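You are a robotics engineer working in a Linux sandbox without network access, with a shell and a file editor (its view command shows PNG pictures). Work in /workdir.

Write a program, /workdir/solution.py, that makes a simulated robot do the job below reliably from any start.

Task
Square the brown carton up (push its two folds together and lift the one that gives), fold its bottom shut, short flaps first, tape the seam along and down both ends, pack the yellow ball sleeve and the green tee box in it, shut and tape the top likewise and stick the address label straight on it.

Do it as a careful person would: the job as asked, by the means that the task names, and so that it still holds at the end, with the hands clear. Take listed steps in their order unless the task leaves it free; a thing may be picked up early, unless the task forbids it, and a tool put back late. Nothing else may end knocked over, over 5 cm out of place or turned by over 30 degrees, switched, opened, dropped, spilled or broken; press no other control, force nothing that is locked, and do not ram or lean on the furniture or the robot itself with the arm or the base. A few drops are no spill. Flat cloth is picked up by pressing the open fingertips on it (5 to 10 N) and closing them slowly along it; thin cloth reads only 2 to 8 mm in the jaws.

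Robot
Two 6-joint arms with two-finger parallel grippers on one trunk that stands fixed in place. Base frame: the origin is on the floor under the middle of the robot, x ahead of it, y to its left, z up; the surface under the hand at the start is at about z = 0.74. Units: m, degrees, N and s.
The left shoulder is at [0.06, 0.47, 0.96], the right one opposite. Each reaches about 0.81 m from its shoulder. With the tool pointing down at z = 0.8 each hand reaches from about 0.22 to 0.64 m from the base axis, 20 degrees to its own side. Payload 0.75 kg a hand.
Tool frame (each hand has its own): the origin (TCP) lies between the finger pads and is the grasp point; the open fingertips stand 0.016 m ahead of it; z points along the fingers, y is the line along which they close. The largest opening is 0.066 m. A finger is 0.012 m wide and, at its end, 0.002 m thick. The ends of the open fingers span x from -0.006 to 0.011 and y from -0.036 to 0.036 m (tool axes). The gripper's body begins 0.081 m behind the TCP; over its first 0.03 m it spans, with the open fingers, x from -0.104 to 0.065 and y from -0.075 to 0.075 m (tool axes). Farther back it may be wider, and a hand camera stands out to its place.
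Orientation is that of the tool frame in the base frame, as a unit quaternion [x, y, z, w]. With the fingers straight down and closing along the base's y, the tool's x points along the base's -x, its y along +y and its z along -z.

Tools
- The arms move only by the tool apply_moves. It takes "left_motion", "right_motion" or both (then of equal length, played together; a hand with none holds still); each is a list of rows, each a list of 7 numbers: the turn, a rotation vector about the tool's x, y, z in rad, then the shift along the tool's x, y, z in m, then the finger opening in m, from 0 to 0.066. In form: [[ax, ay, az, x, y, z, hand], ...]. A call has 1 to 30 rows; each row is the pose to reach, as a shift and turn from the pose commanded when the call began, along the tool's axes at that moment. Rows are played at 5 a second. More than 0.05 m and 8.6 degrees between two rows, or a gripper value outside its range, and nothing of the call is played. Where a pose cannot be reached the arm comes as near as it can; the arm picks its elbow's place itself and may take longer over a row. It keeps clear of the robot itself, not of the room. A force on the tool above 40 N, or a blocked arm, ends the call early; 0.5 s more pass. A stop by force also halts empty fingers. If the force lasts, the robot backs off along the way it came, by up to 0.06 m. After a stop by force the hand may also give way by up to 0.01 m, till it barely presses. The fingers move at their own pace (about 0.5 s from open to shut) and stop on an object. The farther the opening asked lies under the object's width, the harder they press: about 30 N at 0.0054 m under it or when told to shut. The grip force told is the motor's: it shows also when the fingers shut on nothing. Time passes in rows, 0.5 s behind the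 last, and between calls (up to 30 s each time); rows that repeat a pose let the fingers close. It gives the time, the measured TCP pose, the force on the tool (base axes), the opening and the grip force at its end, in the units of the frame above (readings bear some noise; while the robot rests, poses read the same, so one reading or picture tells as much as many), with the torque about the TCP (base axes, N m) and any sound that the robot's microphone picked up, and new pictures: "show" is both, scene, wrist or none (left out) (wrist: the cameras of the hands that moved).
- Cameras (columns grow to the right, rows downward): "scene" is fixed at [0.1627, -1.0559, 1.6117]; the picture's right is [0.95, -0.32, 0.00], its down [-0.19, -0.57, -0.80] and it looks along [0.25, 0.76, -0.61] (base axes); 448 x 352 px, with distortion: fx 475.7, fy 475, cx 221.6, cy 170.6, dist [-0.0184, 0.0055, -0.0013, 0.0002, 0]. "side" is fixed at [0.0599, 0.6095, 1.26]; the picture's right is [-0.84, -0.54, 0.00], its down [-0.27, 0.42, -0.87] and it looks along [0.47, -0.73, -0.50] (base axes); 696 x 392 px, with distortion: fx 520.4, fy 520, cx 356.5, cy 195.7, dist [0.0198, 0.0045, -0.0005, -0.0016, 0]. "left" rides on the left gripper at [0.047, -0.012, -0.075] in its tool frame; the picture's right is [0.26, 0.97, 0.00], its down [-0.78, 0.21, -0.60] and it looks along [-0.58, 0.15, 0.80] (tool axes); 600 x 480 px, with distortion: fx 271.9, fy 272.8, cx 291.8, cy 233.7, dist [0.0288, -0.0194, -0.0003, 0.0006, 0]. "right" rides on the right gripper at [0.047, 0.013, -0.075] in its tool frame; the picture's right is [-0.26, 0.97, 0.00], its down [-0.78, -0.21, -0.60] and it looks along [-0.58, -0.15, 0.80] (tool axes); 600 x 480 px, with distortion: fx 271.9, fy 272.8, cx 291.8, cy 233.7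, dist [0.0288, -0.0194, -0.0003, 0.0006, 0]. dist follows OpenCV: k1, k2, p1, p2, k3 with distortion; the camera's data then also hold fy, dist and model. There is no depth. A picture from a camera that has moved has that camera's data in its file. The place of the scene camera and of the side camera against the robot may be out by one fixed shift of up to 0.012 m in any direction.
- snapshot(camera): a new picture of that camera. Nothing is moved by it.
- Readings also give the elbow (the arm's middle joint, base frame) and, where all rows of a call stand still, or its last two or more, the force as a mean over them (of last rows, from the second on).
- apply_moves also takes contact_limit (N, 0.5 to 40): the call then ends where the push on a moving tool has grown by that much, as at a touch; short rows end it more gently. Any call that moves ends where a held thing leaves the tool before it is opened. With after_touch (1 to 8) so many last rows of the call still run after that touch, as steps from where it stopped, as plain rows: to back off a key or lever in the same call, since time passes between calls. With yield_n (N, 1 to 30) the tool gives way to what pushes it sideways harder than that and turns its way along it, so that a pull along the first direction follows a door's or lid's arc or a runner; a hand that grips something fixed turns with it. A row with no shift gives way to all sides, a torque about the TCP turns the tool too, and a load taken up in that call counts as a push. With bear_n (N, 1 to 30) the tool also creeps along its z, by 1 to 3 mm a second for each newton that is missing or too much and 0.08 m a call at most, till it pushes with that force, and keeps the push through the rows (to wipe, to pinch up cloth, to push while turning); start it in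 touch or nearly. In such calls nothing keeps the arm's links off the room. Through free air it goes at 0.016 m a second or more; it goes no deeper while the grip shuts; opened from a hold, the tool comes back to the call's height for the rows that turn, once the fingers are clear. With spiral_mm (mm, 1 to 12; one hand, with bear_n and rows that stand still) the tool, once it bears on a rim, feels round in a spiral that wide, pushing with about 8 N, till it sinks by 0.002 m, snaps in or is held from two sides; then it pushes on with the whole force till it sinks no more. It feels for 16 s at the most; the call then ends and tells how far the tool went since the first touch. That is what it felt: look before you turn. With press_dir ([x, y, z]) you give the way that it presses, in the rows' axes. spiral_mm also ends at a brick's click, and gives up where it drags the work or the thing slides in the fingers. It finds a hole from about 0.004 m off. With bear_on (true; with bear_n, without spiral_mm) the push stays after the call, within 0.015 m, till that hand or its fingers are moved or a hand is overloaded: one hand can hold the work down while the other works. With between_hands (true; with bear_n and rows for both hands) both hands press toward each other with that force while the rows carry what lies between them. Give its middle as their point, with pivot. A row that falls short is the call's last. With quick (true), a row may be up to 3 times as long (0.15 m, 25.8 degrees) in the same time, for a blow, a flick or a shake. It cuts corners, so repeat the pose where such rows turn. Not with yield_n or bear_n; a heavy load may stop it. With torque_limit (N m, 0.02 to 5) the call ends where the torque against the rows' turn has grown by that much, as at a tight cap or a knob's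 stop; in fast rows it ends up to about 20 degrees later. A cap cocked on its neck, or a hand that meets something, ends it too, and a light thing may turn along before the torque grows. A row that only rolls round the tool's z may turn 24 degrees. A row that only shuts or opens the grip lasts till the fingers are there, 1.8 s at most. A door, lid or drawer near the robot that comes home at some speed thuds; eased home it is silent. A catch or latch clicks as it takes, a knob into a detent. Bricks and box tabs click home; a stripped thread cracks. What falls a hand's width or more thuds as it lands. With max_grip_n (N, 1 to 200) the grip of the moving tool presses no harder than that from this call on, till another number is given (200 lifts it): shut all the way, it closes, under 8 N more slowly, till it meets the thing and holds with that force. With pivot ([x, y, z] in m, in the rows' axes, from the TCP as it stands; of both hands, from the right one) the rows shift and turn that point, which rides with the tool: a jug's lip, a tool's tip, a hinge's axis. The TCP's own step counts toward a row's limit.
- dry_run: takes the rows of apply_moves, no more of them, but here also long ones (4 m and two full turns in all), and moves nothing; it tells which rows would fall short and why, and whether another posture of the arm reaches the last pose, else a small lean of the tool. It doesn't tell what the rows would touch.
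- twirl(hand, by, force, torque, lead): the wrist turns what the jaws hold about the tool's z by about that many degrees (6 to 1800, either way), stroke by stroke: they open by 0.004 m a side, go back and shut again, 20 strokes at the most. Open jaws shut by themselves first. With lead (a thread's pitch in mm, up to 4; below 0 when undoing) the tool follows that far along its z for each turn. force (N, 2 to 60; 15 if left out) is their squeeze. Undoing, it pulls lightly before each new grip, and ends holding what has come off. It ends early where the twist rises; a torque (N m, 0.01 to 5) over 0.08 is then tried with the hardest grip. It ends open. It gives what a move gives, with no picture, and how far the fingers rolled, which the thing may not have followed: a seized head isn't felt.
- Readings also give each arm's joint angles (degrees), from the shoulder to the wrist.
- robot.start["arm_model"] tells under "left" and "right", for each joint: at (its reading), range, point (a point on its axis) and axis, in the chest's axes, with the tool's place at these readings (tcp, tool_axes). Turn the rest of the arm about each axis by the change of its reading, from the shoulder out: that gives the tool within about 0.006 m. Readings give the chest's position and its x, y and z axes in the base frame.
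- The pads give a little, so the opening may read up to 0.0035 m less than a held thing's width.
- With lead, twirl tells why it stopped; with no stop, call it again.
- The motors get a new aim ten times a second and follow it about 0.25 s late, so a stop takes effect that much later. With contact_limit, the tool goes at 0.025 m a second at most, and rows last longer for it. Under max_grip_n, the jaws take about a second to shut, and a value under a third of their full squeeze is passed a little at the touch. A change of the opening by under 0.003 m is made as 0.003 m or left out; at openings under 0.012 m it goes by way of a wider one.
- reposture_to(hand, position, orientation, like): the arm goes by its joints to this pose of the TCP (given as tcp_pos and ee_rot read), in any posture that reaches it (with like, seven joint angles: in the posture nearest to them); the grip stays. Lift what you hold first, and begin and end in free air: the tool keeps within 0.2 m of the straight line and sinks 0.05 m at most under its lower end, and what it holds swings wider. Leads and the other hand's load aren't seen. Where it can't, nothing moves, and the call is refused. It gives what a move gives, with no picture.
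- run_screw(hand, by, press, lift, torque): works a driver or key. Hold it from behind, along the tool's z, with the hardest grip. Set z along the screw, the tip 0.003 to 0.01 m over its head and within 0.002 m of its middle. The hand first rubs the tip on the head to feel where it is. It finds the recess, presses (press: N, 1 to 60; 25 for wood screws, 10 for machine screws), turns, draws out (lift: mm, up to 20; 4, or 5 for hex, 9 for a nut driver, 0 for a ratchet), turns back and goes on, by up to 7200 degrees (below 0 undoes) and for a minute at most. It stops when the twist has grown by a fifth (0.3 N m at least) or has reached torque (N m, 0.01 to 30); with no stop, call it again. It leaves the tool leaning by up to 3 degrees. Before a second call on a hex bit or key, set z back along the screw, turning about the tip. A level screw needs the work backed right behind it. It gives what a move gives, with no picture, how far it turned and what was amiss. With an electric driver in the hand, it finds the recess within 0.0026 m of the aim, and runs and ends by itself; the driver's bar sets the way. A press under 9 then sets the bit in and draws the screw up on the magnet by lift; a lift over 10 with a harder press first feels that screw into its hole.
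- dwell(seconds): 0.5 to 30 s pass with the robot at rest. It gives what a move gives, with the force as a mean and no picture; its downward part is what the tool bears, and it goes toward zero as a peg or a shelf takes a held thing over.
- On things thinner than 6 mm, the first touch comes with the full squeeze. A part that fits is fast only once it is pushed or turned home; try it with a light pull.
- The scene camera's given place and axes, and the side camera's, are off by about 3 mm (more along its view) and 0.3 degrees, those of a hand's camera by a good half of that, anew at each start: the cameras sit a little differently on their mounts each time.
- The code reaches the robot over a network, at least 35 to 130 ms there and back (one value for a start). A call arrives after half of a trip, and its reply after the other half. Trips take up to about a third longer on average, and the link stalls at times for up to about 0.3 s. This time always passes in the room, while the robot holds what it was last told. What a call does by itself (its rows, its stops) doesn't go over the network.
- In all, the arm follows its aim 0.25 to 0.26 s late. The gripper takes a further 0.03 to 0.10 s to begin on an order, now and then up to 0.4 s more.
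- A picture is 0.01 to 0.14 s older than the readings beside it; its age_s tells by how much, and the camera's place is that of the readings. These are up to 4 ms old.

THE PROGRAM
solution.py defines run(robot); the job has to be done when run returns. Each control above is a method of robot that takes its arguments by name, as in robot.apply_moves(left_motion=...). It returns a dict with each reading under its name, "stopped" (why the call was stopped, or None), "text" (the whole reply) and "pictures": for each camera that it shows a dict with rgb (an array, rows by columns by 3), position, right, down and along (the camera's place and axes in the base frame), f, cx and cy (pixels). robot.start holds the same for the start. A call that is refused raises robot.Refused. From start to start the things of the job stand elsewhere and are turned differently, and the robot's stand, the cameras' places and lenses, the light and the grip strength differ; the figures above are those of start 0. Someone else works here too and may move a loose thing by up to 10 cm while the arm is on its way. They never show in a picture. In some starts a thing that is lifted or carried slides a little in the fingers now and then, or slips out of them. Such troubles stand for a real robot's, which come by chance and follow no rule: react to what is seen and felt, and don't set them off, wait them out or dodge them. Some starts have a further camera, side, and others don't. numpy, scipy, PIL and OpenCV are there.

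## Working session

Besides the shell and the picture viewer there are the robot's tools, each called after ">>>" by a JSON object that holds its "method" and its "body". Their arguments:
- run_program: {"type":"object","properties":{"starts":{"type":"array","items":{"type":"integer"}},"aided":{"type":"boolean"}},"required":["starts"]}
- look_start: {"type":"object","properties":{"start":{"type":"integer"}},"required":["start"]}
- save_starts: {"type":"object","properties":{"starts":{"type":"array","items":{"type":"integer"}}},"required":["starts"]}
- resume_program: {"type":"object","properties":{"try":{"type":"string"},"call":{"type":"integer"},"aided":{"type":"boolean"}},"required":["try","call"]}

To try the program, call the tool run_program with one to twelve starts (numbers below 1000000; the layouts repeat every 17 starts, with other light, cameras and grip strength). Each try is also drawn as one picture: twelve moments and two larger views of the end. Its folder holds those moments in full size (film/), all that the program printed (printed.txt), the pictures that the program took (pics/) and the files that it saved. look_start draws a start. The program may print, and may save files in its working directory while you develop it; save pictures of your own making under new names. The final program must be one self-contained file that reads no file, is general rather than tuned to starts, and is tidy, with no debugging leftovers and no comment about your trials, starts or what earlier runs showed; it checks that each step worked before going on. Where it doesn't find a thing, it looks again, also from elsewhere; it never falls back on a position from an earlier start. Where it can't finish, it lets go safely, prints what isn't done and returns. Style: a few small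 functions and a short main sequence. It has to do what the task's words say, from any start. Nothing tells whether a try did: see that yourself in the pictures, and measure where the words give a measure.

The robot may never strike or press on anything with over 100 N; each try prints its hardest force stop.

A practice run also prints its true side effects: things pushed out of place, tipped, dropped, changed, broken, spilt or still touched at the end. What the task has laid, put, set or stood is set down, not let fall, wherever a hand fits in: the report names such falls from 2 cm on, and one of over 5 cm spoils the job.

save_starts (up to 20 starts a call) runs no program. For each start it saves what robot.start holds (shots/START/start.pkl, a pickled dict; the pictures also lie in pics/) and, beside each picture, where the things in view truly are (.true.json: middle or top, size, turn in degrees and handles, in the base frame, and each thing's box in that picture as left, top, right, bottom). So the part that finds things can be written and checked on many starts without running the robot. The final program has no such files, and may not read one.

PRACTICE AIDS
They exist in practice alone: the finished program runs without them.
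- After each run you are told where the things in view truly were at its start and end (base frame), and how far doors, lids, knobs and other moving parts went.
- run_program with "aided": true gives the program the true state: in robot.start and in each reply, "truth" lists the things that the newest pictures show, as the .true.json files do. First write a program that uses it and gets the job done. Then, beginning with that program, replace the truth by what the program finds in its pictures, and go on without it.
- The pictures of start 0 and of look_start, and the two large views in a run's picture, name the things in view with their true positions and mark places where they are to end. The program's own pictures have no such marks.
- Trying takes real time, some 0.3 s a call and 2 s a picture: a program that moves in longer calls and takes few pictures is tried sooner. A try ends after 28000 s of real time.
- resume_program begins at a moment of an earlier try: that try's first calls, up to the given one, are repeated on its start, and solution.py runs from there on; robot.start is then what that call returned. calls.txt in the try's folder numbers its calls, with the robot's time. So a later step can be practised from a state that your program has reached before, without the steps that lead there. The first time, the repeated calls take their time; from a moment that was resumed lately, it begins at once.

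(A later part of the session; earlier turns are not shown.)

```bash
cd /workdir/new; wc -l *.py; cat e_steps.py | sed -n 1,520p
```

```text
   279 a_geom.py
   210 b_vision.py
   327 c_motion.py
   297 d_things.py
   807 e_steps.py
    34 f_main.py
   205 h.py
     8 lay.py
    11 mk.py
    39 mock.py
    12 mock0.py
    27 off.py
    19 pl.py
    35 rp.py
    10 sub.py
    12 t1.py
    13 t2.py
    38 t3.py
    35 t4.py
    41 t5.py
     8 t6.py
    24 t7.py
    22 x1.py
    27 x2.py
  2540 total


# ---------------------------------------------------------------- setting down, and trying again

def from_above(*path):
    return [moved(path[0], 0.06 * Z), *path]


def put_down(arm, place):
    """Set down what the hand holds, and let go."""
    hand = place @ pose(inv(arm.in_hand)[:3, 3], arm.taken.T)
    arm.begin(lambda: [moved(hand, 0.11 * Z), hand], margin=0.004)
    arm.move(moved(hand, 0.012 * Z), step=0.012)
    arm.leave(place)
    arm.move(moved(hand, 0.002 * Z), step=0.003)
    arm.jaws(min(arm.width + 0.025, OPEN))
    arm.shift(0.07 * Z, step=0.015)


def withdraw(arm):
    """Put back what the hand holds, and get it clear of whatever it touches."""
    arm.push = np.zeros(3)
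    with suppress(Failed):
        if arm.held:
            put_down(arm, arm.origin)
        else:
            arm.let_go(np.clip(arm.width, 0.035, OPEN))


def seek(rig, thing, arms):
    """Look for a thing with these hands, from several sides if need be."""
    for around, reach in ((80, (0.12, 0.12, 0.8)), (40, (0.3, 0.3, 1.6)), (110, (0.5, 0.5, 1.6))):
        with suppress(Failed):
            for arm in arms:
                arm.watch(thing, around)
            return rig.locate(thing, reach=reach)
    raise Failed(f"the {thing.name} is lost")


def attempt(step, rig, thing, *more, arms=None):
    """Do a step on a thing; where that fails, get the hands clear, look again and begin the step anew."""
    for _ in range(3):
        try:
            return step(rig, thing, *more)
        except Failed as why:
            print(f"Beginning a step anew, as {why}.")
        for arm in arms or rig.arms:
            withdraw(arm)
        seek(rig, thing, arms or rig.arms)
    return step(rig, thing, *more)


def dragging(carton, goal, x, z, lean, toward):
    """The path of a hand whose fingertips press on the carton's top, over the spot x, z, and draw it to a pose."""
    T = tool(np.r_[at(carton.T, [x, 0, z])[:2], corners(carton.boxes())[:, 2].max()], tilt(heading(toward), lean), x=-heading(toward))
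    return from_above(T, goal @ inv(carton.T) @ T)


def drag(rig, carton, goal, spots):
    """Draw the carton toward a pose, with each of the hands on the best of its spots."""
    paths = [dragging(carton, goal, *arm.begin(partial(dragging, carton, goal), spots[arm], carton, OPEN)) for arm in spots]
    rig.together([moved(end, arm.press(-7 * Z, start)) for arm, (_, start, end) in zip(spots, paths)], arms=spots, step=0.01)
    carton.T = goal
    for arm in spots:
        arm.lift_off()
    rig.locate(carton, reach=(0.05, 0.05, 0.4))


def brushing(rig, start, end):
    """A cost for how close the carton comes to other things on its way between two poses."""
    way = [box for s in np.linspace(0.2, 1, 5) for box in rig.carton.placed(blend(start, end, s)).boxes()]
    return lacking(gap(way, rig.furniture[1:] + rig.boxes(rig.carton)), 0.025)


def next_stop(rig, start, goal):
    """Where to draw the carton next on its way to a pose, round what is in the way."""
    direct = blend(start, goal, 0.1 / max(distance(start, goal), 0.1))
    stops = [pose(start[:3, 3] + rot(Z, a) @ (direct - start)[:3, 3], direct[:3, :3]) for a in range(-60, 61, 15)]
    return min(stops, key=lambda stop: distance(stop, goal) / 0.05 + brushing(rig, start, stop))


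def slide(rig, carton, goal, hand):
    """Bring the carton to a pose. One hand only draws it along; it takes both to turn it, as it lies flat."""
    goal, directions = carton.placed(goal).T, range(-180, 180, 45)
    ends = {arm: list(product([-0.14 * SIGN[arm.side]], (-0.03, 0.03, 0.08), (0, 12), directions)) for arm in rig.arms}
    for _ in range(8):
        stop = next_stop(rig, carton.T, goal)
        if carton.skew < 10 and angle(carton.T, goal) > 6 and all(
                arm.choose(partial(dragging, carton, stop), ends[arm], carton)[0] < 1 for arm in ends):
            drag(rig, carton, stop, ends)
        elif distance(carton.T, goal) > 0.015:
            hand.other.watch(carton)
            stop = next_stop(rig, carton.T, pose(goal[:3, 3], carton.T[:3, :3]))
            drag(rig, carton, stop, {hand: list(product([0], [0], (0, 12), directions))})
        else:
            return
    raise Failed("the carton does not slide into place")


# ---------------------------------------------------------------- squaring the carton

def fold(skew):
    """Where the fold that gives is, in the frame of the wall that lies on the table."""
    return LENGTH / 2 * X + WIDTH * heading(skew)


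def on_lying(carton, tip, lean, x):
    """A tool pose given in the frame of the wall that lies on the table: x toward the fold that gives, y up."""
    return carton.T @ carton.wall(2) @ tool(tip, rot(Z, lean) @ -Y, x=x)


def at_low_fold(carton, off=0.0):
    return on_lying(carton, np.array([-LENGTH / 2 - 0.001 - off, -CARD, 0]), 45, -Z)


def at_high_fold(carton, skew, off=0.0):
    return on_lying(carton, fold(skew) + [0.005 + off, 0.001, 0], -38, X)


def on_upper_wall(carton, skew, side):
    along, lean = {"left": (0.16, 35), "right": (0.04, -17)}[side]
    return on_lying(carton, fold(skew) + [-along, 0.005, 0], lean, SIGN[side] * X)


def push_folds(rig, carton):
    """Push the two folds together and lift the one that gives, till the walls stand upright."""
    left, right = rig.arms
    first = carton.skew if carton.skew > 10 else 0
    left.begin(lambda: from_above(at_low_fold(carton, 0.012)), work=carton, width=0.0, margin=0.005)
    right.begin(lambda: from_above(at_high_fold(carton, first, 0.012), at_high_fold(carton, 90)), work=carton, width=OPEN)
    low = moved(at_low_fold(carton), left.press(-4 * Z, at_low_fold(carton, 0.012)))
    offset = np.zeros(3) if first else right.press(-4 * Z, at_high_fold(carton, 0, 0.012))
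    right.move(moved(at_high_fold(carton, first, 0.012), offset), step=0.01)
    foot = (carton.T @ carton.wall(2))[:3, :3]
    for skew, force in ((0, 0), (0, 22), (0, 22), (3, 22), (10, 22), (20, 22), (40, 12), (60, 10), (75, 10), (88, 6)):
        if skew >= first:
            right.push = force * foot @ unit(-LENGTH / 2 * X - fold(skew) - 0.05 * Y * (skew > 20))
            left.push, right.push = -right.push * [1, 1, 0] - 3 * Z, right.push - 3 * Z * (skew == 0)
            rig.together(*[(low, moved(at_high_fold(carton, skew), offset))] * 2, step=0.005 if skew < 40 else 0.01)
    vars(carton).update(vars(carton.skewed(91)), spread=RACKING)
    left.push, right.push = np.zeros(3), -2 * foot[:, 0] - 11 * Z
    rig.together(*[(left.aim, right.aim)] * 3)
    left.shift(0.015 * Z - 0.02 * foot[:, 0], step=0.005)


def overbend(rig, carton):
    """While the left hand keeps the walls up, the right one takes over and bends them on, for they spring back."""
    left, right = rig.arms

    def top(side, skew=None):
        return on_upper_wall(carton, skew or carton.skew, side)

    left.begin(lambda: from_above(top("left")), work=carton, width=OPEN)
    if carton.skew < 75:
        raise Failed("the fold did not give")
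    left.press(-10 * Z, top("left"))
    right.push = np.zeros(3)
    right.move(moved(right.aim, 0.015 * Z), moved(top("right"), 0.015 * Z), step=0.008)
    offset = right.press(-10 * Z, top("right"))
    left.lift_off()
    left.watch(carton, 100)
    for skew in (100, 110, 120, 130, 134):
        right.push = carton.T[:3, 0] - np.interp(skew, (100, 120), (10, 3)) * Z
        right.move(moved(top("right", skew), offset), step=0.01)
    right.push = np.zeros(3)
    right.move(*[moved(top("right", skew), offset) for skew in range(130, 75, -5)], step=0.01)
    vars(carton).update(vars(carton.skewed(80)))
    right.lift_off()


def square(rig, carton):
    if carton.skew < 10:
        slide(rig, carton, rig.squaring_place, rig.right)
    push_folds(rig, carton)
    overbend(rig, carton)
    rig.locate(carton)
    if carton.skew < 65:
        raise Failed("the carton fell flat again")


def over_edge(x, lean, k):
    """The tool's pose in a flap's frame, with the jaws over the flap's end."""
    return tool(np.array([x, -CARD / 2, FLAP - 0.028]), rot(Y, lean) @ -Z, y=k * Y)


def standing_up(carton, place, lean, k):
    """The path of the hand that takes the lying carton by its topmost flap and stands it at a place."""
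    goal, hold = carton.placed(place).T, carton.crease(3) @ over_edge(0, lean, k)
    taken = carton.T @ swung(hold, rot(X, 15))
    halfway = blend(carton.T, goal, 0.4)
    halfway[2, 3] = TABLE + 0.19
    return [backed(taken, 0.06), taken, halfway @ hold, moved(goal, 0.045 * Z) @ hold, moved(goal, 0.001 * Z) @ hold]


STANDING_UP = list(product((-10, -20, -35, -50, -65), (1, -1)))


def stand_up(rig, carton):
    arm = rig.right
    path = partial(standing_up, carton, rig.bench)
    _, taken, *rest = path(*arm.begin(path, STANDING_UP, carton, 0.04, dislike=lambda lean, k: abs(lean + 20) / 100))
    arm.grasp(taken, 22, 0.001, 0.014)
    arm.take(carton)
    arm.move(*rest, step=0.012)
    arm.leave(rig.bench)
    carton.spread = FLAPPING
    arm.let_go()


# ---------------------------------------------------------------- folding the flaps

def beside(rig, arm, side):
    """What the hand has to keep clear of while it works on a flap."""
    return arm.obstacles(rig.carton) + carried(rig.carton.T, rig.carton.parts(but=side))


def take_flap(arm, T):
    arm.grasp(T, 22, 0.001, 0.012)


def hold(rig, carton, arm, place):
    """Take the near long flap and slide the carton to a place."""
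    def path(lean, k):
        hand = carton.crease(2, carton.upper[2]) @ over_edge(0.07 * SIGN[arm.side], lean * SIGN[arm.side], k)
        return [backed(carton.T @ hand, 0.06), carton.T @ hand, carton.placed(place).T @ hand]

    option = arm.begin(path, product((15, 30, 45, 60), (1, -1)), carton, 0.035, dislike=lambda lean, k: ((lean - 35) / 60) ** 2)
    _, start, end = path(*option)
    take_flap(arm, start)
    arm.move(moved(end, 0.002 * Z), end, step=0.01)
    carton.T = carton.placed(place).T


def crease_short(rig, carton):
    """Break the right short flap's crease by bending it in the jaws, or else a push on it would rack the walls."""
    arm = rig.right

    def bent(x, lean, k, folds):
        return [moved(carton.flap(1, a), 0.002 * Z) @ over_edge(x, lean, k) for a in folds]

    def path(x, lean, k, to):
        poses = bent(x, lean, k, np.linspace(carton.upper[1], to, 4))
        return [backed(poses[0], 0.06), *poses]

    *grip, to = arm.begin(path, product((-0.035, 0, 0.035), range(-45, 46, 15), (1, -1), (36, 42, 48)), carton, 0.035,
                          boxes=beside(rig, arm, 1), dislike=lambda x, lean, k, to: (lean / 90) ** 2 - to / 25)
    take_flap(arm, path(*grip, to)[1])
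    arm.move(*bent(*grip, np.r_[np.linspace(carton.upper[1], to, 12), np.linspace(to, 20, 5)]))
    carton.upper[1] = 20
    arm.let_go()


def push_short(rig, carton, side, to):
    """Push a short flap over with the shut fingertips, close to the wall that is held; gives the way back."""
    arm, near = rig.arms[side], 1 - 2 * side

    def pushing(option, folds, off=0.0):
        sway, lean, k = option
        tips = [rot(X, -a) @ [0.042 * near, -CARD - 0.002 - off, 0.056] for a in folds]
        return [carton.flap(side, 0) @ tool(tip, rot(Y, sway) @ tilt(Y, lean), x=k * X) for tip in tips]

    def path(*option):
        return pushing(option, [carton.upper[side]], 0.045) + pushing(option, np.linspace(carton.upper[side], to, 5))

    option = arm.begin(path, product(range(-30, 31, 15), (15, 30), (1, -1)), carton, 0.0, boxes=beside(rig, arm, side))
    arm.move(*pushing(option, [carton.upper[side]], 0.008))
    arm.move(*pushing(option, np.linspace(carton.upper[side], to, 28)), step=0.005)
    carton.upper[side] = 90
    return pushing(option, np.linspace(to, 50, 8)) + pushing(option, [40], 0.04)


def pinch_short(rig, carton):
    """Pinch the right short flap down against its wall, so that it springs back no further than shut."""
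    arm = rig.right

    def path(x, sway, k):
        return [carton.flap(1, 0) @ tool(np.array([x, y, z]), rot(Y, -sway) @ -Z, x=k * X)
                for y, z in ((0.018, 0.07), (0.018, -0.026), (0, -0.026))]

    above, wide, narrow = path(*arm.begin(path, product((0.015, 0.03, 0.04, 0.05), (10, 20, 30), (1, -1)), carton, OPEN,
                                          look=False, boxes=beside(rig, arm, 1), margin=0.02))
    arm.move(wide, step=0.008)
    with suppress(Failed):  # the flap's end slips along the pad, which the robot may take for a loss
        arm.move(*[blend(wide, narrow, s) for s in (0.25, 0.5, 0.75)], grip=[0.055, 0.045, 0.035])
    with suppress(Failed):
        arm.move(narrow, narrow, grip=0.009)
    with suppress(Failed):
        arm.move(*[blend(narrow, wide, s) for s in (0.5, 1, 1)], grip=[0.04, 0.055, 0.055])
    arm.move(wide, above, grip=0.055)
    carton.upper[1] = 90


def bend_long(rig, carton, side, back_to):
    """The right hand takes a long flap by its side edge, bends it over and eases it back a way; it keeps hold."""
    arm, end = rig.right, 1 if side == 2 else -1

    def bent(lean, k, folds):
        hand = tool(np.array([end * (LENGTH / 2 - 0.023), -CARD / 2, 0.06]), rot(Y, end * lean) @ -Z, y=k * Y)
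        return [carton.flap(side, a) @ hand for a in folds]

    def path(*grip):
        poses = bent(*grip, np.linspace(carton.upper[side], 78, 4))
        return [backed(poses[0], 0.06), *poses]

    grip = arm.begin(path, product((60, 75, 90, 105), (1, -1)), carton, 0.035, boxes=beside(rig, arm, side),
                     dislike=lambda lean, k: ((lean - 90) / 60) ** 2)
    take_flap(arm, path(*grip)[1])
    if side == 2:
        carton.T = carton.placed(rig.bench).T
        arm.move(path(*grip)[1], step=0.01)
    arm.move(*bent(*grip, np.r_[np.linspace(carton.upper[side], 78, 16), np.linspace(78, back_to, 6)]))
    carton.upper[side] = back_to - 3


def on_flaps(rig, carton, way):
    """Bring the left hand over the seam; gives its poses on a way of places across and above the seam."""
    def path(lean, k):
        return [carton.T @ tool(np.array([0.065, y, TOP + z]), tilt(-X, lean), y=k * Y) for y, z in way]

    return path(*rig.left.begin(path, product((30, 40, 45), (1, -1)), carton, OPEN, dislike=lambda lean, k: -lean / 100))


def press_flaps(rig, carton, T):
    rig.left.press(-12 * Z, T)
    rig.left.jaws(0.036)
    if rig.left.press(-16 * Z, T)[2] > 0.012:
        raise Failed("the flaps do not lie flat")
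    carton.upper[:] = 90


def shut_right(rig, carton):
    """Fold the right short flap in, while the left hand holds the carton."""
    if not carton.lower.any() and carton.upper[1] < 12:
        crease_short(rig, carton)
    hold(rig, carton, rig.left, rig.bench)
    rig.right.move(*push_short(rig, carton, 1, 110), step=0.01)
    carton.upper[1] = 56
    pinch_short(rig, carton)


def shut_left(rig, carton):
    """Fold the left short flap in, and the far long flap over it, which then keeps it from coming up."""
    hold(rig, carton, rig.right, rig.bench)
    rig.left.let_go()
    way_back = push_short(rig, carton, 0, 99)
    rig.right.let_go()
    bend_long(rig, carton, 3, 33)
    rig.right.let_go()
    rig.left.move(*way_back, step=0.01)
    rig.left.watch(carton)


def shut_long(rig, carton):
    """Fold the near long flap over, and press both long flaps down with the left hand, which stays there."""
    bend_long(rig, carton, 2, 62)
    _, *over, half, flat = on_flaps(rig, carton, ((-0.027, 0.097), (-0.027, 0.055), (-0.004, 0.044), (0.002, 0.025), (0, 0.002)))
    rig.left.move(*over, step=0.008)
    rig.left.push = -6 * Z
    rig.left.move(half, step=0.004)
    rig.right.let_go(0.025)
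    press_flaps(rig, carton, flat)


def shut(rig, carton):
    for step in (shut_right, shut_left, shut_long):
        attempt(step, rig, carton)


# ---------------------------------------------------------------- taping

def take_gun(rig, gun):
    """Take the gun by the front of its handle; as it is lifted, it tips till the handle's end bears on the hand."""
    arm = rig.right

    def path(lean):
        T = gun.T @ pose([-0.055, -0.018, -0.003], axes(tilt(X, lean), x=-X))
        return [moved(T, 0.06 * Z), T, moved(T, 0.12 * Z)]

    _, taken, lifted = path(*arm.begin(path, [(34,), (26,), (18,), (10,)], gun, 0.045, margin=0.002, dislike=lambda lean: -lean / 40))
    arm.grasp(taken, 200, 0.012, 0.026)
    arm.take(gun)
    arm.in_hand = inv(pose([-0.061, -0.019, -0.006], axes(tilt(X, 38), x=-X)))
    arm.move(lifted, step=0.01)


def rolling(rig, x, z, lean=0.0, pry=0.0):
    """The tool's pose with the gun upright and its roller x along the seam and z above the carton's top."""
    R = rot(Y, lean) @ axes(Y, x=-Z)
    T = pose(np.array([x, 0, TOP + z]) - R @ ROLLER, R) @ inv(rig.right.in_hand)
    return rig.carton.T @ swung(T, rot(Y, -pry))


WALL, TAPE_START, TAPE_END = -LENGTH / 2 - CARD - ROLLER_RADIUS, -0.048, 0.03


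def roll_up(rig, carton):
    """Stick the tape's end on the right wall and roll it up to the wall's edge."""
    arm, hand = rig.right, partial(rolling, rig)
    arm.begin(lambda: [hand(WALL - 0.04, 0.02), hand(WALL, TAPE_START, 8), hand(WALL, TAPE_START, 8, 18), hand(WALL, 0.012),
                       hand(TAPE_END, 0.012), hand(TAPE_END, 0.11, -25)], work=carton, look=False)
    rig.locate(carton, rig.gun)
    arm.move(hand(WALL - 0.04, 0.02), hand(WALL - 0.02, TAPE_START, 8))
    arm.push = 4 * carton.T[:3, 0]
    for pry in range(8, 24, 3):
        arm.move(hand(WALL, TAPE_START, 8, pry), step=0.005)
        if rig.heard("rip"):
            break
    arm.move(hand(WALL, TAPE_START, 8, pry + 2), hand(WALL, 0.002, 8, pry + 2), step=0.003)
    arm.push = np.zeros(3)
    arm.move(hand(WALL - 0.003, 0.004, 8), hand(WALL, 0.026, 4), step=0.005)


def roll_along(rig, carton):
    """Roll the tape on along the seam to beyond its middle, and cut it."""
    arm, hand = rig.right, partial(rolling, rig)
    rig.locate(carton, rig.gun)
    arm.move(hand(WALL + 0.024, 0.024), hand(WALL + 0.024, 0.016), step=0.005)
    offset = arm.press(-9 * Z, hand(WALL + 0.024, ROLLER_RADIUS))
    arm.move(moved(hand(TAPE_END, ROLLER_RADIUS), offset), step=0.008)
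    arm.push = np.zeros(3)
    arm.move(hand(TAPE_END, 0.04), hand(TAPE_END, 0.11, -25), step=0.01)
    rig.locate(carton, rig.gun)


def tape_strip(rig, gun):
    """Lay a strip from the right wall to beyond the seam's middle, while the left hand holds the flaps down."""
    take_gun(rig, gun)
    roll_up(rig, rig.carton)
    roll_along(rig, rig.carton)
    put_down(rig.right, rig.right.origin)
    rig.right.watch(rig.carton)
    top = grid(np.arange(-0.1, 0.015, 0.005), (-0.01, 0.01), TOP + 0.001)
    wall = np.array([[-LENGTH / 2 - CARD - 0.001, y, TOP - down] for y in (-0.01, 0.01) for down in np.arange(0.005, 0.04, 0.004)])
    if min(rig.redder(*at(rig.carton.T, [points, points * [1, 4.5, 1]])) for points in (top, wall)) < 0.85:
        raise Failed("the tape has gaps")


def squeezing(way, hold, *grip):
    """A hand's path to a carton, along a way with it and off again; `hold` gives its pose on it at a step of the way."""
    stages = [(0, 0.05), (0, 0.015), *[(step, 0) for step in range(len(way))], (-1, 0.015), (-1, 0.05)]
    return [way[step] @ hold(step, *grip, off) for step, off in stages]


def squeeze(rig, carton, way, holds, grips, force, dislike):
    """Squeeze the carton between the hands and lead it along way()."""
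    chosen = [arm.begin(lambda *grip: squeezing(way(), hold, *grip), grips, carton, OPEN, boxes=arm.obstacles(carton), dislike=dislike)
              for arm, hold in zip(rig.arms, holds)]

    def hands(step, off):
        return [carton.T @ hold(step, *grip, off) for hold, grip in zip(holds, chosen)]

    rig.together(hands(0, 0.05), hands(0, 0.015), hands(0, 0.004), step=0.01)
    for step, carton.T in [(0, carton.T), *enumerate(way())]:
        left, right = hands(step, 0)
        rig.right.push = force * unit((at(left, 0.016 * Z) - at(right, 0.016 * Z)) * [1, 1, 0])
        rig.left.push = -rig.right.push
        rig.together((left, right), step=0.012, turn=4)
    rig.left.push = rig.right.push = np.zeros(3)
    rig.together(hands(-1, 0.015), step=0.003)
    rig.together(hands(-1, 0.05), step=0.01)


def at_corner(out, _, roll, lean, k, off):
    """The open fingertips astride one of the carton's upright edges; `out` is the level way out of that corner."""
    R = rot(out, roll) @ axes(tilt(-out, 90 - lean), y=k * np.cross(Z, out))
    inward = OPEN / 2 * np.cos(np.radians(roll)) - 0.007 * np.sin(np.radians(lean))
    corner = np.sign(out) * [LENGTH / 2 + CARD, WIDTH / 2 + CARD, 0] + (HEIGHT / 2 - 0.016 - OPEN / 2 * abs(R[2, 1])) * Z
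    return tool(corner + (min(off, 0.015) - inward) * out + max(off - 0.015, 0) * Z, R[:, 2], y=R[:, 1])


def turn(rig, carton):
    """Give the shut carton half a turn on the bench, in two strokes, each time by two opposite corners."""
    grips, goal = list(product(range(-45, 46, 15), (35, 50, 62, 72), (1, -1))), carton.placed(swung(rig.bench, rot(Z, 180))).T
    stops = [moved(swung(goal, rot(Z, -rest)), shift) for rest in (70, 90) for shift in grid((0, -0.025, -0.05), (-0.03, 0, 0.03), 0)]

    def dislike(roll, lean, k):
        return abs(roll) / 200 + abs(lean - 45) / 100

    def way(start, end):
        return [blend(start, end, s) for s in np.linspace(0, 1, 5)]

    def holds(start, end):
        out = max(map(heading, (45, 135, 225, 315)), key=lambda corner: blend(start, end, 0.5)[1, :3] @ corner)
        return partial(at_corner, out), partial(at_corner, -out)

    def cost(*stroke):
        return brushing(rig, *stroke) + sum(
            arm.choose(partial(squeezing, way(*stroke), hold), grips, carton, arm.obstacles(carton), dislike)[0]
            for arm, hold in zip(rig.arms, holds(*stroke)))

    for _ in range(4):
        if angle(carton.T, goal) < 12:
            return
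        stop = goal if angle(carton.T, goal) < 110 else min(
            stops, key=lambda T: cost(carton.T, T) + cost(T, goal) + lacking(T[0, 3] - rig.near_edge - 0.04, 0.04))
        squeeze(rig, carton, lambda: way(carton.T, stop), holds(carton.T, stop), grips, 6, dislike)
        seek(rig, carton, rig.arms)
    raise Failed("the carton does not turn")


def hold_shut(rig, carton):
    press_flaps(rig, carton, on_flaps(rig, carton, ((0, 0.05), (0, 0.003)))[1])


def tape(rig, carton):
    """Tape the seam in two halves, with a half turn of the carton between them."""
    carton.spread = RACKING
    attempt(tape_strip, rig, rig.gun, arms=[rig.right])
    rig.left.lift_off()
    rig.left.watch(carton)
    attempt(turn, rig, carton)
    carton.T = carton.T @ pose(R=rot(Z, 180))
    attempt(hold_shut, rig, carton)
    attempt(tape_strip, rig, rig.gun, arms=[rig.right])
    rig.left.lift_off()


def flip(rig, carton):
    """Turn the carton over about its seam, between the open fingertips of both hands."""
    turns = np.linspace(0, 180, 7)
```

```bash
cd /workdir/new; sed -n 520,810p e_steps.py; cat f_main.py
```

```text
    turns = np.linspace(0, 180, 7)
    leans = 11 * np.cos(np.radians(np.r_[0, turns, 180]))

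    def way():
        over = [swung(rig.bench, rot(Y, a)) for a in turns]
        return [carton.T, *[moved(T, 0.195 * Z) for T in over], moved(over[-1], (TOP - 0.002) * Z)]

    def on_wall(side, step, roll, k, off):
        tip = np.array([0, -CARD - off - 0.007 * abs(np.sin(np.radians(leans[step]))), 0])
        return carton.wall(side) @ pose(-0.008 * Z, rot(Y, roll)) @ tool(tip, rot(X, -leans[step]) @ Y, y=k * X)

    squeeze(rig, carton, way, [partial(on_wall, 0), partial(on_wall, 1)], list(product(range(-30, 31, 10), (1, -1))), 10,
            lambda roll, k: abs(roll) / 60)
    vars(carton).update(vars(carton.placed(rig.bench, skew=90.0, upper=np.zeros(4), lower=np.full(4, 90.0))),
                        spread=FLAPPING * (np.arange(11) != 6))
    seek(rig, carton, rig.arms)


# ---------------------------------------------------------------- the goods

def picking(thing, along, lean, turn_by, depth=0.016):
    """The path to one of the goods, with the jaws over its long sides."""
    (_, half), = thing.bright
    tip = np.array([along * (half[0] - 0.016), 0, half[2] - depth])
    return from_above(thing.T @ pose(R=rot(Z, turn_by)) @ tool(tip, tilt(X, lean), x=-X))


def pick(arm, thing, grips):
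    """Take one of the goods by the best of these grips, and lift it."""
    above, taken = picking(thing, *arm.begin(partial(picking, thing), grips, thing, OPEN,
                                             dislike=lambda along, lean, *_: abs(lean) / 200 + abs(along) / 2))
    across = 2 * thing.bright[0][1][1]
    arm.grasp(taken, 15, across - 0.006, across + 0.002)
    arm.take(thing)
    arm.move(above, step=0.015)


def unfit(rig, thing, T):
    """How badly this place suits one of the goods while the carton is worked on."""
    boxes = carried(T, thing.parts())
    x, y, _ = corners(boxes).T
    return (lacking(gap(boxes, rig.work_room), 0.02) ** 0.5 + lacking(gap(boxes, rig.boxes(thing)), 0.04)
            + lacking(gap(boxes, carton_room(rig.packing_place)), 0.08)
            + lacking(min(x.min() - rig.near_edge, rig.left_end - y.max()), 0.012)
            + lacking(0.62 - np.linalg.norm((T[:3, 3] - SHOULDER["left"])[:2]), 0.05) ** 0.5)


PARKING = list(product((-0.5, 0, 0.5), range(-45, 46, 15), (0, 180), (0.02,)))


def effort(arm, thing):
    return arm.choose(partial(picking, thing), PARKING, thing)[0]


def park(rig, thing):
    """Move one of the goods out of the way; where the left hand cannot reach it, the right one passes it on."""
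    places = [(pose(p, rot(Z, a)),) for a in range(0, 360, 45)
              for p in grid(np.arange(0.25, 0.64, 0.03), np.arange(-0.02, 0.5, 0.03), thing.T[2, 3])]
    for arm in rig.arms[::-1] if effort(rig.left, thing) > effort(rig.right, thing) + 2 else [rig.left]:
        if unfit(rig, thing, thing.T) > 0.3:
            pick(arm, thing, PARKING)
            _, place, _ = arm.choose(lambda T: from_above(T @ inv(arm.in_hand)), places,
                                     dislike=lambda T: 4 * unfit(rig, thing, T) + np.linalg.norm(T[:2, 3] - [0.42, 0.28]))
            put_down(arm, *place or [arm.origin])
            rig.locate(thing)
            if arm is rig.right:
                arm.watch(rig.carton)
    if unfit(rig, thing, thing.T) > 1.5:
        raise Failed(f"the {thing.name} is still in the way")


def is_in(carton, thing):
    return np.all(np.abs(at(inv(carton.T), thing.T[:3, 3])) < np.array([LENGTH, WIDTH, HEIGHT]) / 2)


def pack(rig, thing, along, roll, incline):
    """Lay one of the goods across the carton's floor. The hand only fits in leaning, with its fingers near the far wall."""
    arm, carton, floor = rig.left, rig.carton, 0.0055 - HEIGHT / 2

    def inside(x, height, yaw=0.0, rolled=0.0):
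        R = rot(Z, yaw) @ rot(Y, -rolled)
        return carton.T @ tool(rot(Z, yaw) @ [0, -0.052, 0] + [x, 0, floor + height], R @ tilt(-Y, 32), x=R @ Y)

    def path(yaw):
        return [inside(0, 0.25, yaw), inside(0, 0.175, yaw), inside(0, 0.165), inside(along, 0.1, 0, roll), inside(along, 0.05, 0, roll)]

    if is_in(carton, thing):
        return
    pick(arm, thing, [(1, 32 - incline, a) for a in (0, 180)])
    yaw, = arm.begin(path, [(50,), (-50,)], carton)
    arm.move(*path(yaw), step=0.015)
    arm.shift(-0.025 * Z, contact_limit=7)
    arm.leave(pose(thing.T[:3, 3], axes(Z, x=thing.T[:3, 0])), carton.T[2, 3] + floor)
    arm.jaws(arm.width + 0.011)
    arm.move(inside(along, 0.1, 0, roll), inside(0, 0.15), backed(inside(0, 0.15), 0.08), step=0.015)
    rig.locate(thing, carton, reach=(0.04, 0.03, 0.4))
    if not is_in(carton, thing):
        raise Failed(f"the {thing.name} is not in the carton")


def fill(rig, carton):
    attempt(hold, rig, carton, rig.left, rig.packing_place)
    rig.left.let_go()
    attempt(pack, rig, rig.sleeve, 0.039, 9, 3)
    attempt(pack, rig, rig.tees, -0.023, 0, 12)
    rig.things = [carton, rig.feeder, rig.gun]


# ---------------------------------------------------------------- the label

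def on_label(sway, k):
    """The tool's pose in the label's frame, with the jaws over the label's free end."""
    R = rot(Y, 15) @ rot(Z, -sway)
    return tool(np.array([0.015 - LABEL[0] / 2, 0.018 * np.sin(np.radians(sway)), 0]), R @ X, y=k * R @ Z)


def label_place(carton, arm):
    """On the near long flap, with the label's free end toward the hand that lays it."""
    return carton.T @ pose([0, 0.039, TOP], rot(Z, 90 - 90 * SIGN[arm.side]))


def peeling(feeder, *grip):
    T = feeder.T @ on_label(*grip)
    return [backed(T, 0.05), T, *[moved(T, feeder.T[:3, :3] @ by) for by in ([-0.003, 0, 0.015], [-0.023, 0, 0.045], [-0.05, 0, 0.1])]]


def laying(place, grip, height, ahead=0.0):
    """The tool's pose while it lowers the label to a place, far end first."""
    held = (0.015 - LABEL[0] / 2) * X
    return place @ pose(held + [ahead, 0, height], rot(Y, 8)) @ pose(-held) @ on_label(*grip)


def plan_label(rig, feeder):
    """The hand and the grip that best serve to peel and to lay the label, and where the carton is out of their way."""
    carton = rig.carton.placed(rig.bench)

    def to_peel(arm, grip, *things):
        with supposing(rig, things=[feeder, rig.gun, *things]):
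            return arm.choose(partial(peeling, feeder), [grip], feeder, rig.furniture + rig.boxes(), margin=0.02)[0]

    def to_lay(arm, grip):
        path = [laying(label_place(carton, arm), grip, height) for height in (0.09, 0.005)]
        return arm.choose(lambda: path, work=rig.carton, boxes=rig.furniture + feeder.boxes() + carton.boxes())[0]

    def aside(place):
        return (to_peel(arm, grip, carton.placed(place)) + distance(place, carton.T)
                + lacking(gap(carton.placed(place).boxes(), rig.boxes(rig.carton)), 0.03))

    arm, grip = min([(arm, (-SIGN[arm.side] * sway, k)) for arm in rig.arms for sway in (-10, 0, 10, 20) for k in (1, -1)],
                    key=lambda way: to_peel(*way) + to_lay(*way))
    return arm, grip, min([moved(carton.T, -SIGN[arm.side] * y * Y) for y in np.arange(0, -0.34, -0.02)], key=aside)


def peel(rig, feeder, arm, grip):
    arm.begin(partial(peeling, feeder), [grip], feeder, 0.024)
    _, taken, *peeled = peeling(feeder, *grip)
    arm.grasp(taken, 200, -1, 0.003)
    arm.take(Thing("label", WHITE, feeder.bright).placed(feeder.T, floor=None))
    arm.move(*peeled, step=0.005)
    return arm.held


def lay(rig, label, arm, grip):
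    """Lower the label on to its place, allowing for how it is seen to hang in the jaws."""
    carton = rig.carton
    arm.begin(lambda: [laying(label_place(carton, arm), grip, height) for height in (0.09, 0.005)], work=carton)
    arm.move(laying(label_place(carton, arm), grip, 0.045))
    label.T = label.T @ pose(-0.007 * Z, rot(Y, 9))
    rig.locate(label, carton, reach=(0.025, 0.025, 0.2))
    place = label_place(carton, arm)
    off = inv(place) @ label.T
    aimed = place @ inv(pose(off[:3, 3] * [1, 1, 0], rot(Z, bearing(off[:, 0]))))
    arm.move(laying(aimed, grip, 0.045), laying(aimed, grip, 0.025, 0.004), laying(aimed, grip, 0.005), step=0.005)
    arm.leave(place, place[2, 3])


def press_on(rig, label, arm):
    """Hold the label's far half down while the other hand lets go, and press it on from end to end."""
    other, along = arm.other, label.T[:3, 0]

    def pad(x, lean, k):
        return label.T @ tool(np.array([x, 0, 0.003]), tilt(-X, lean), y=k * Y)

    option = arm.begin(lambda *option: from_above(pad(0.03, *option), pad(0, *option)), product((25, 35), (1, -1)), rig.carton,
                       0.028, look=False)
    offset = arm.press(-6 * Z, pad(0.03, *option))
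    with suppress(Failed):
        other.move(*[moved(other.aim, 0.004 * Z)] * 2, grip=0.008)
    other.move(moved(other.aim, -0.03 * along), step=0.004, grip=0.008)
    other.shift(0.05 * (Z - along))
    other.watch(rig.carton)
    for x in np.linspace(0.04, -0.04, 7):
        arm.push = np.zeros(3)
        arm.move(moved(arm.aim, 0.006 * Z), moved(pad(x, *option), offset + 0.006 * Z))
        arm.push = -8 * Z
        arm.move(*[moved(pad(x, *option), offset)] * 2)
    arm.lift_off()
    arm.watch(rig.carton)


def stick_label(rig, feeder):
    carton = rig.carton
    arm, grip, aside = plan_label(rig, feeder)
    slide(rig, carton, aside, arm.other)
    arm.other.watch(carton)
    label = peel(rig, feeder, arm, grip)
    slide(rig, carton, rig.bench, arm.other)
    arm.other.watch(carton)
    lay(rig, label, arm, grip)
    press_on(rig, label, arm.other)
    return label


def label_carton(rig, carton):
    label = attempt(stick_label, rig, rig.feeder)
    rig.locate(label, carton)
    if abs(label.T[:3, 0] @ carton.T[:3, 1]) > np.sin(np.radians(8)):
        raise Failed("the label lies askew")


# ---------------------------------------------------------------- where to work

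def standing(x, y):
    return pose([x, y, TABLE], axes(Z, x=Y))


def turning_room(place):
    return [(place @ pose(0.13 * Z, rot(Z, a)), np.array([0.127, 0.034, 0.13])) for a in range(0, 180, 30)]


def carton_room(place):
    return carried(place, [block([-0.108, -0.078, 0], [0.108, 0.078, 0.18])])


def best_place(rig, fixed, room, wish, weights):
    """The place near the wished one where the standing carton has its room(place) and stays on the table."""
    def cost(place):
        return (lacking(gap(room(place), fixed), 0.025) + lacking(place[0, 3] - rig.near_edge - 0.07, 0.035)
                + np.abs(place[:2, 3] - wish) @ weights)

    return min([standing(*wish + shift[:2]) for shift in grid(np.arange(-0.12, 0.1, 0.01), np.arange(-0.1, 0.04, 0.01))], key=cost)


def squaring_room(rig, flat):
    """What the flat carton sweeps on its way to where it lies, and what it sweeps as it is squared there."""
    way = [pose(blend(rig.carton.T, flat.T, drawn)[:3, 3], blend(rig.carton.T, flat.T, swung_by)[:3, :3])
           for drawn, swung_by in ((0.3, 0), (0.6, 0.3), (1, 0.5))]
    return ([box for T in way for box in flat.placed(T).boxes()],
            [box for skew in (flat.skew, 90, 135) for box in flat.skewed(skew).boxes()])


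def squaring_cost(rig, fixed, place):
    flat = rig.carton.placed(place)
    cost = sum(lacking(gap(boxes, fixed), 0.02) for boxes in squaring_room(rig, flat))
    cost += lacking(min(at(place, [x, 0, 0.04])[0] for x in (-0.2, 0.2)) - rig.near_edge, 0.02)
    cost += angle(place, rig.carton.T) / 100 + distance(place, rig.bench)
    for arm, skew, path, options in (
            (rig.left, 45, lambda: [at_low_fold(flat, 0.012)], [()]),
            (rig.left, 90, lambda: [on_upper_wall(flat, 90, "left")], [()]),
            (rig.right, 90, lambda: [at_high_fold(flat, skew, 0.012) for skew in (0, 45, 90)], [()]),
            (rig.right, 135, lambda: [on_upper_wall(flat, skew, "right") for skew in (80, 135)], [()]),
            (rig.right, 80, partial(standing_up, flat.skewed(80), rig.bench), STANDING_UP)):
        if cost > 4:
            return np.inf
        cost += arm.choose(path, options, boxes=fixed + flat.skewed(skew).boxes())[0]
    return cost


def plan_places(rig):
    """Choose where the carton is folded and taped, packed, and squared, and what room all that takes."""
    fixed = rig.furniture[1:] + rig.feeder.boxes() + rig.gun.boxes()
    rig.bench = best_place(rig, fixed, turning_room, np.array([0.41, -0.04]), (2, 4))
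    rig.packing_place = best_place(rig, fixed, carton_room, np.array([rig.bench[0, 3], 0.03]), (2, 12))
    places = [pose(p, rot(Z, a) @ axes(-X, x=Y)) for a in range(-20, 41, 10)
              for p in grid(np.arange(0.32, 0.52, 0.02), np.arange(-0.32, -0.09, 0.025))]
    with supposing(rig, things=[rig.feeder, rig.gun]):
        rig.squaring_place = min(places, key=partial(squaring_cost, rig, fixed))
    flat = rig.carton.placed(rig.squaring_place)
    rig.work_room = (turning_room(rig.bench) + carton_room(rig.packing_place) + sum(squaring_room(rig, flat), [])
                     + carried(rig.bench, [block([0, -0.06, 0], [0.32, 0.06, 0.1])])
                     + carried(flat.T @ flat.wall(2), [block([-0.25, 0, -0.06], [0, 0.1, 0.06])]))


def clear_bench(rig, _):
    plan_places(rig)
    for thing in sorted((rig.sleeve, rig.tees), key=partial(effort, rig.left)):
        attempt(park, rig, thing)
    rig.left.watch(rig.carton)


# ---------------------------------------------------------------- the job

JOB = [("clear the bench", clear_bench),
       ("square the carton", partial(attempt, square)),
       ("stand it up", partial(attempt, stand_up)),
       ("shut its bottom", shut),
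       ("tape its bottom", tape),
       ("turn it over", partial(attempt, flip)),
       ("pack it", fill),
       ("shut its top", shut),
       ("tape its top", tape),
       ("stick the label on", label_carton)]


def find_things(rig):
    for _ in range(2):
        with suppress(Failed):
            return look_round(rig)
    look_round(rig)


def run(robot):
    rig, done = Rig(robot), 0
    try:
        find_things(rig)
        for _, step in JOB:
            step(rig, rig.carton)
            done += 1
    except (Failed, robot.Refused) as why:
        print(f"Stopped, as {why}. Not done: {', '.join(what for what, _ in JOB[done:])}.")
        for arm in rig.arms:
            withdraw(arm)
```

```bash
cd /workdir/new; cat c_motion.py
```

```text
# ---------------------------------------------------------------- the robot

FURNITURE = [block([0, -2, 0], [2, 2, TABLE]), block([-0.3, -0.6, 0], [0.19, 0.6, 0.83])]


class Arm:
    """One arm. The robot reckons by the `nominal` chain; true poses come from `chain`, which is the `calibrated` one,
    shifted by what the hand's camera last saw."""

    def __init__(self, rig, side):
        self.rig, self.side, self.camera = rig, side, None
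        self.chain = self.calibrated = self.nominal = Chain(side)
        self.held = self.in_hand = self.taken = self.origin = None
        self.grip = OPEN
        self.halt()

    def halt(self):
        """Take the place where the arm is as the one that it was sent to."""
        self.goal, self.sent, self.way = self.q, self.nominal.forward(self.q), np.zeros(6)
        self.push = self.pushed = np.zeros(3)

    @property
    def q(self):
        return np.radians(np.delete(self.rig.last[f"{self.side}_joint angles"], 2))

    @property
    def other(self):
        return self.rig.arms[self.side == "left"]

    @property
    def width(self):
        return self.rig.last[f"{self.side}_width"]

    @property
    def tcp(self):
        return self.chain.forward(self.q)

    @property
    def aim(self):
        return self.chain.forward(self.goal)

    def take(self, thing):
        """From now on the thing goes with the hand."""
        self.held, self.origin, thing.floor = thing, thing.T, None
        self.in_hand = inv(self.tcp) @ thing.T
        self.taken = self.in_hand[:3, :3]

    def leave(self, T, floor=TABLE):
        """The thing that was held now rests about at T."""
        self.held.T, self.held.floor = T, floor
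        self.held.grounded()
        self.held = None

    def body(self, q):
        elbow, wrist, T = self.chain.places(q)
        return carried(T, PALM) + [limb(elbow, wrist)]

    def front(self, q):
        load = carried(self.in_hand, self.held.parts()) if self.held else []
        return carried(self.chain.forward(q), fingers(self.width) + load)

    def obstacles(self, but=None):
        other = self.other
        return self.rig.furniture + self.rig.boxes(but, self.held) + other.body(other.goal) + other.front(other.goal)

    def command(self, q, way, push):
        """The pose to ask for, so that the arm gets to these joint angles in spite of sag and friction."""
        return self.nominal.forward(q - self.chain.lag(q, way, self.held.mass if self.held else 0, push))

    def plan(self, poses):
        """For each pose the joint angles, the way in which each joint last moved, and the command."""
        qs, way, plan = self.chain.follow(self.goal, poses), self.way, []
        if qs is None:
            raise Failed(f"the {self.side} hand cannot follow its path")
        for before, q, push in zip([self.goal] + qs, qs, np.linspace(self.pushed, self.push, len(qs) + 1)[1:]):
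            way = np.clip(way + (q - before) / 0.003, -1, 1)
            plan.append((q, way, self.command(q, way, push)))
        return plan

    def move(self, *goals, grip=None, step=0.025, **options):
        return self.rig.play({self: steps(self.aim, goals, step, 6)}, grip, **options)

    def shift(self, by, **options):
        return self.move(moved(self.aim, by), **options)

    def jaws(self, width, force=200):
        self.move(self.aim, self.aim, grip=width, max_grip_n=force)

    def grasp(self, T, force, least, most):
        """Go to T and shut the jaws there, on something of a thickness within these bounds."""
        self.move(T, step=0.012)
        self.jaws(0, force)
        if not least <= self.width <= most:
            raise Failed(f"the {self.side} hand missed its hold")

    def let_go(self, width=0.035):
        self.push = np.zeros(3)
        self.jaws(width)
        self.move(backed(self.aim, 0.06), step=0.015)

    def lift_off(self):
        self.push = np.zeros(3)
        self.move(moved(self.aim, 0.015 * Z), backed(moved(self.aim, 0.015 * Z), 0.04), step=0.008)

    def press(self, force, T):
        """Press with this force on what lies about at T; gives how far off it turned out to be."""
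        self.push, offset = force, np.zeros(3)
        for _ in range(6):
            self.move(moved(T, offset), moved(T, offset), step=0.005)
            sunk = (self.tcp - self.aim)[:3, 3] @ unit(force)
            offset = offset + sunk * unit(force)
            if abs(sunk) < 0.0015:
                return offset
        raise Failed(f"the {self.side} hand found nothing to press on")

    def repose(self, q):
        """Go to these joint angles by the joints."""
        way = np.sign(q - self.goal)
        T = self.command(q, way, self.push)
        try:
            self.rig.note(self.rig.robot.reposture_to(
                hand=self.side, position=T[:3, 3].tolist(), like=np.insert(np.degrees(q), 2, 0).tolist(),
                orientation=Rotation.from_matrix(T[:3, :3]).as_quat().tolist()))
            self.sent, self.goal, self.way, self.pushed = T, q, way, self.push
        except self.rig.robot.Refused:
            if np.abs(q - self.goal).max() < 0.1:
                raise Failed(f"the {self.side} arm finds no way") from None
            self.repose((self.goal + q) / 2)
            self.repose(q)

    def route(self, q):
        """Joint angles to pass on the way to q, round whatever is in the way."""
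        boxes = self.obstacles()
        ends = [(end, gap(self.body(end) + self.front(end), boxes) - 0.002) for end in (self.goal, q)]

        def clear(a, b):
            share = 0.0
            while True:
                here = a + (b - a) * min(share, 1)
                room = gap(self.body(here) + self.front(here), boxes)
                if room < min(0.03, *[least + 0.07 * travelled(here, end) for end, least in ends]):
                    return False
                if share >= 1:
                    return True
                share += max(0.025, room) / (travelled(a, b) + 1e-9)

        trees = [[self.goal]], [[q]]
        for turn in range(3000):
            grown, other = trees[turn % 2], trees[1 - turn % 2]
            path = grown[RANDOM.integers(len(grown))]
            if turn:
                step = RANDOM.uniform(0.1, 0.9) * RANDOM.normal([0, -0.3, -0.1, 0, 0, 0], [0.5, 0.3, 0.3, 0.7, 0.7, 0.7])
                via = np.clip(path[-1] + step, LOWEST + [0, 0.9, 0.3, 0.1, 0.1, 0.1], HIGHEST - [0, 0.1, 0.5, 0.1, 0.1, 0.1])
                if not clear(via, path[-1]):
                    continue
                path = path + [via]
                grown.append(path)
            rest = min(other, key=lambda branch: travelled(branch[-1], path[-1]))
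            if clear(path[-1], rest[-1]):
                path, route = rest + path[::-1] if turn % 2 else path + rest[::-1], []
                while len(path) > 1:
                    path = path[next(k for k in range(len(path) - 1, 0, -1) if k == 1 or clear(path[0], path[k])):]
                    route.append(path[0])
                return route
        raise Failed(f"the {self.side} arm finds no free way")

    def travel(self, q):
        self.chain = self.calibrated
        for via in self.route(q):
            for between in np.linspace(self.goal, via, int(np.abs(via - self.goal).max() / 1.3) + 2)[1:]:
                self.repose(between)
                if self.rig.last.get("stopped"):
                    self.halt()
                    raise Failed(f"the {self.side} arm was stopped on its way")

    def choose(self, path, options=((),), work=None, boxes=None, dislike=None, margin=0.012):
        """The option whose path(*option) is easiest and clearest: its cost, itself and its first joint angles.

        The hand keeps clear of the boxes; the fingers and what they hold keep clear of all things but the `work`."""
        boxes, others, best = boxes or self.obstacles(), self.rig.boxes(work, self.held), (np.inf, None, None)
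        ways = [(cost + 0.05 * travelled(self.goal, qs[0]) + (dislike(*option) if dislike else 0), option, qs)
                for option in options for cost, qs in self.chain.postures(path(*option))]
        for cost, option, qs in sorted(ways, key=lambda way: way[0]):
            if cost >= best[0]:
                break
            room = min(gap([box for q in qs for box in self.body(q)], boxes),
                       gap([box for q in qs for box in self.front(q)], others))
            cost += 2 * lacking(room, margin)
            if cost < best[0] and room > -0.004:
                best = cost, option, qs[0]
        return best

    def begin(self, path, options=((),), work=None, width=None, look=True, **rules):
        """Go to the start of the best path and give its option; choose anew if the work is seen to be elsewhere."""
        options = list(options)
        if width is not None and width != self.grip:
            self.jaws(width)
        for _ in range(4):
            _, option, q = self.choose(path, options, work, **rules)
            if option is None:
                raise Failed(f"the {self.side} hand has no room for its work")
            self.travel(q)
            if not (work and look):
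                return option
            if self.rig.locate(work) < 0.015:
                self.move(path(*option)[0])
                return option
        raise Failed(f"the {work.name} does not stay in place")

    def watch(self, thing, around=80):
        """Go out of the way, to where the hand's camera looks at a thing from about this far round on its own side."""
        def path(azimuth, lean, away):
            toward = heading(SIGN[self.side] * azimuth)
            R = axes(tilt(toward, lean), x=-toward)
            return [pose(thing.T[:3, 3] - R @ at(self.camera.mount, away * unit([0, -0.25, 1])), R)]

        self.begin(path, product(range(-20, 121, 20), (0, 15, 30, 45), (0.42, 0.52, 0.65, 0.8)), margin=0.05,
                   dislike=lambda azimuth, lean, away: abs(azimuth - around) / 100 + abs(lean - 15) / 200 + 3 * away)


class Rig:
    """Both arms, the cameras, and what is known of the room."""

    def __init__(self, robot):
        self.robot, self.last = robot, robot.start
        self.furniture, self.things = FURNITURE, []
        self.arms = self.left, self.right = Arm(self, "left"), Arm(self, "right")
        self.cameras = []
        for name, picture in robot.start["pictures"].items():
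            arm, T = dict(zip(SIDES, self.arms)).get(name), pose(picture["position"], axes(picture["along"], x=picture["right"]))
            self.cameras.append(Camera(name, picture, inv(arm.tcp) @ T if arm else T, arm))
            if arm:
                arm.camera = self.cameras[-1]

    def boxes(self, *but):
        return [box for thing in self.things if thing not in but for box in thing.boxes()]

    def note(self, reply):
        self.last = reply
        for arm in self.arms:
            if arm.held:
                arm.held.T = arm.tcp @ arm.in_hand

    def heard(self, sound):
        return any(line.startswith("heard") and sound in line for line in self.last["text"].splitlines())

    def rows(self, paths, grip):
        """Plans for paths of equal length, with their steps split to the size that a row may have."""
        rows = {arm: [] for arm in paths}
        widths = {arm: np.broadcast_to(arm.grip if grip is None else grip, len(path)) for arm, path in paths.items()}
        for k, step in enumerate(zip(*[arm.plan(path) for arm, path in paths.items()])):
            before = [rows[arm][-1][2] if k else arm.sent for arm in paths]
            n = max(len(steps(A, [B], 0.048, 8.3)) for A, (_, _, B) in zip(before, step))
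            for arm, A, (q, way, B) in zip(paths, before, step):
                rows[arm] += [(q, way, blend(A, B, (i + 1) / n), widths[arm][k]) for i in range(n)]
        return rows

    def play(self, paths, grip=None, **options):
        """Play the arms' paths together; tells whether a touch that was asked for ended them."""
        rows = self.rows(paths, grip)
        for first in range(0, max(map(len, rows.values())), 30):
            batch = {arm: rows[arm][first:first + 30] for arm in paths}
            motions = {f"{arm.side}_motion": [[*rotvec(inv(arm.sent) @ T), *(inv(arm.sent) @ T)[:3, 3], float(width)]
                                              for _, _, T, width in batch[arm]] for arm in paths}
            self.note(self.robot.apply_moves(**motions, **options))
            stopped, short = self.last["stopped"], [arm for arm in paths if f"{arm.side} hand out of reach" in self.last["text"]]
            for arm in paths:
                (arm.goal, arm.way, arm.sent, arm.grip), arm.pushed = batch[arm][-1], arm.push
                if stopped or arm in short:
                    arm.halt()
                if stopped and "row's line" in stopped:
                    arm.sent = arm.command(arm.q, arm.way, arm.push)
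                if stopped and arm.held and f"({arm.side} hand): the held thing left" in stopped:
                    arm.leave(pose(arm.held.T[:3, 3], arm.origin[:3, :3]))
            for arm in short:
                arm.repose(arm.goal)
            if stopped and "contact_limit" in options and "held thing left" not in stopped:
                return True
            if short or stopped:
                raise Failed(f"a move ended early ({stopped or 'out of reach'})")
        return False

    def together(self, *stages, arms=None, step=0.025, turn=6.0):
        """Move the hands together through stages, each with a pose for either hand."""
        paths = {arm: [arm.aim] for arm in arms or self.arms}
        for stage in stages:
            n = max(len(steps(path[-1], [T], step, turn)) for path, T in zip(paths.values(), stage))
            for path, T in zip(paths.values(), stage):
                path += [blend(path[-1], T, (k + 1) / n) for k in range(n)]
        self.play({arm: path[1:] for arm, path in paths.items()})

    def view(self, camera):
        parts = []
        for arm in self.arms:
            parts += carried(arm.tcp, fingers(arm.width))
            if arm is not camera.arm:
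                parts += arm.body(arm.q) + [limb(SHOULDER[arm.side], arm.chain.places(arm.q)[0])]
        return View(camera, camera.arm.tcp @ camera.mount if camera.arm else camera.mount).without(parts)

    def shoot(self, view):
        return view.develop(self.robot.snapshot(camera=view.camera.name)["pictures"][view.camera.name])

    def views(self, points):
        """New pictures from the cameras that have some of the points in view."""
        self.note(self.robot.dwell(seconds=0.5))
        return [self.shoot(view) for view in map(self.view, self.cameras) if view.sees(points).mean() > 0.15]

    def locate(self, *things, reach=(0.12, 0.12, 0.5)):
        """Bring the poses of things, and those of the hands, up to date; gives how far off the first thing was."""
        views, before = self.views(scatter(things[0].looks(), 60)), corners(things[0].boxes())
        for view, shifted in zip(views, sight(views, things, self.boxes(*things), reach)):
            if view.camera.arm:
                view.camera.arm.chain = view.camera.arm.chain.shifted((shifted.T - view.T)[:3, 3])
        for arm in self.arms:
            if arm.held in things:
                arm.in_hand = inv(arm.tcp) @ arm.held.T
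        return np.linalg.norm(corners(things[0].boxes()) - before, axis=1).max()

    def redder(self, points, beside):
        """The share of the points that the cameras show redder than the points beside them."""
        votes = np.zeros(len(points))
        for view in self.views(points):
            free = (first_hit(self.boxes(), view.T[:3, 3], points - view.T[:3, 3]) > 1) & view.sees(points) & view.sees(beside)
            votes += free * np.clip(np.subtract(*sample(view.tint[..., 0], view.project([points, beside]))) - 0.06, -0.06, 0.06)
        return np.mean(votes > 0)
```

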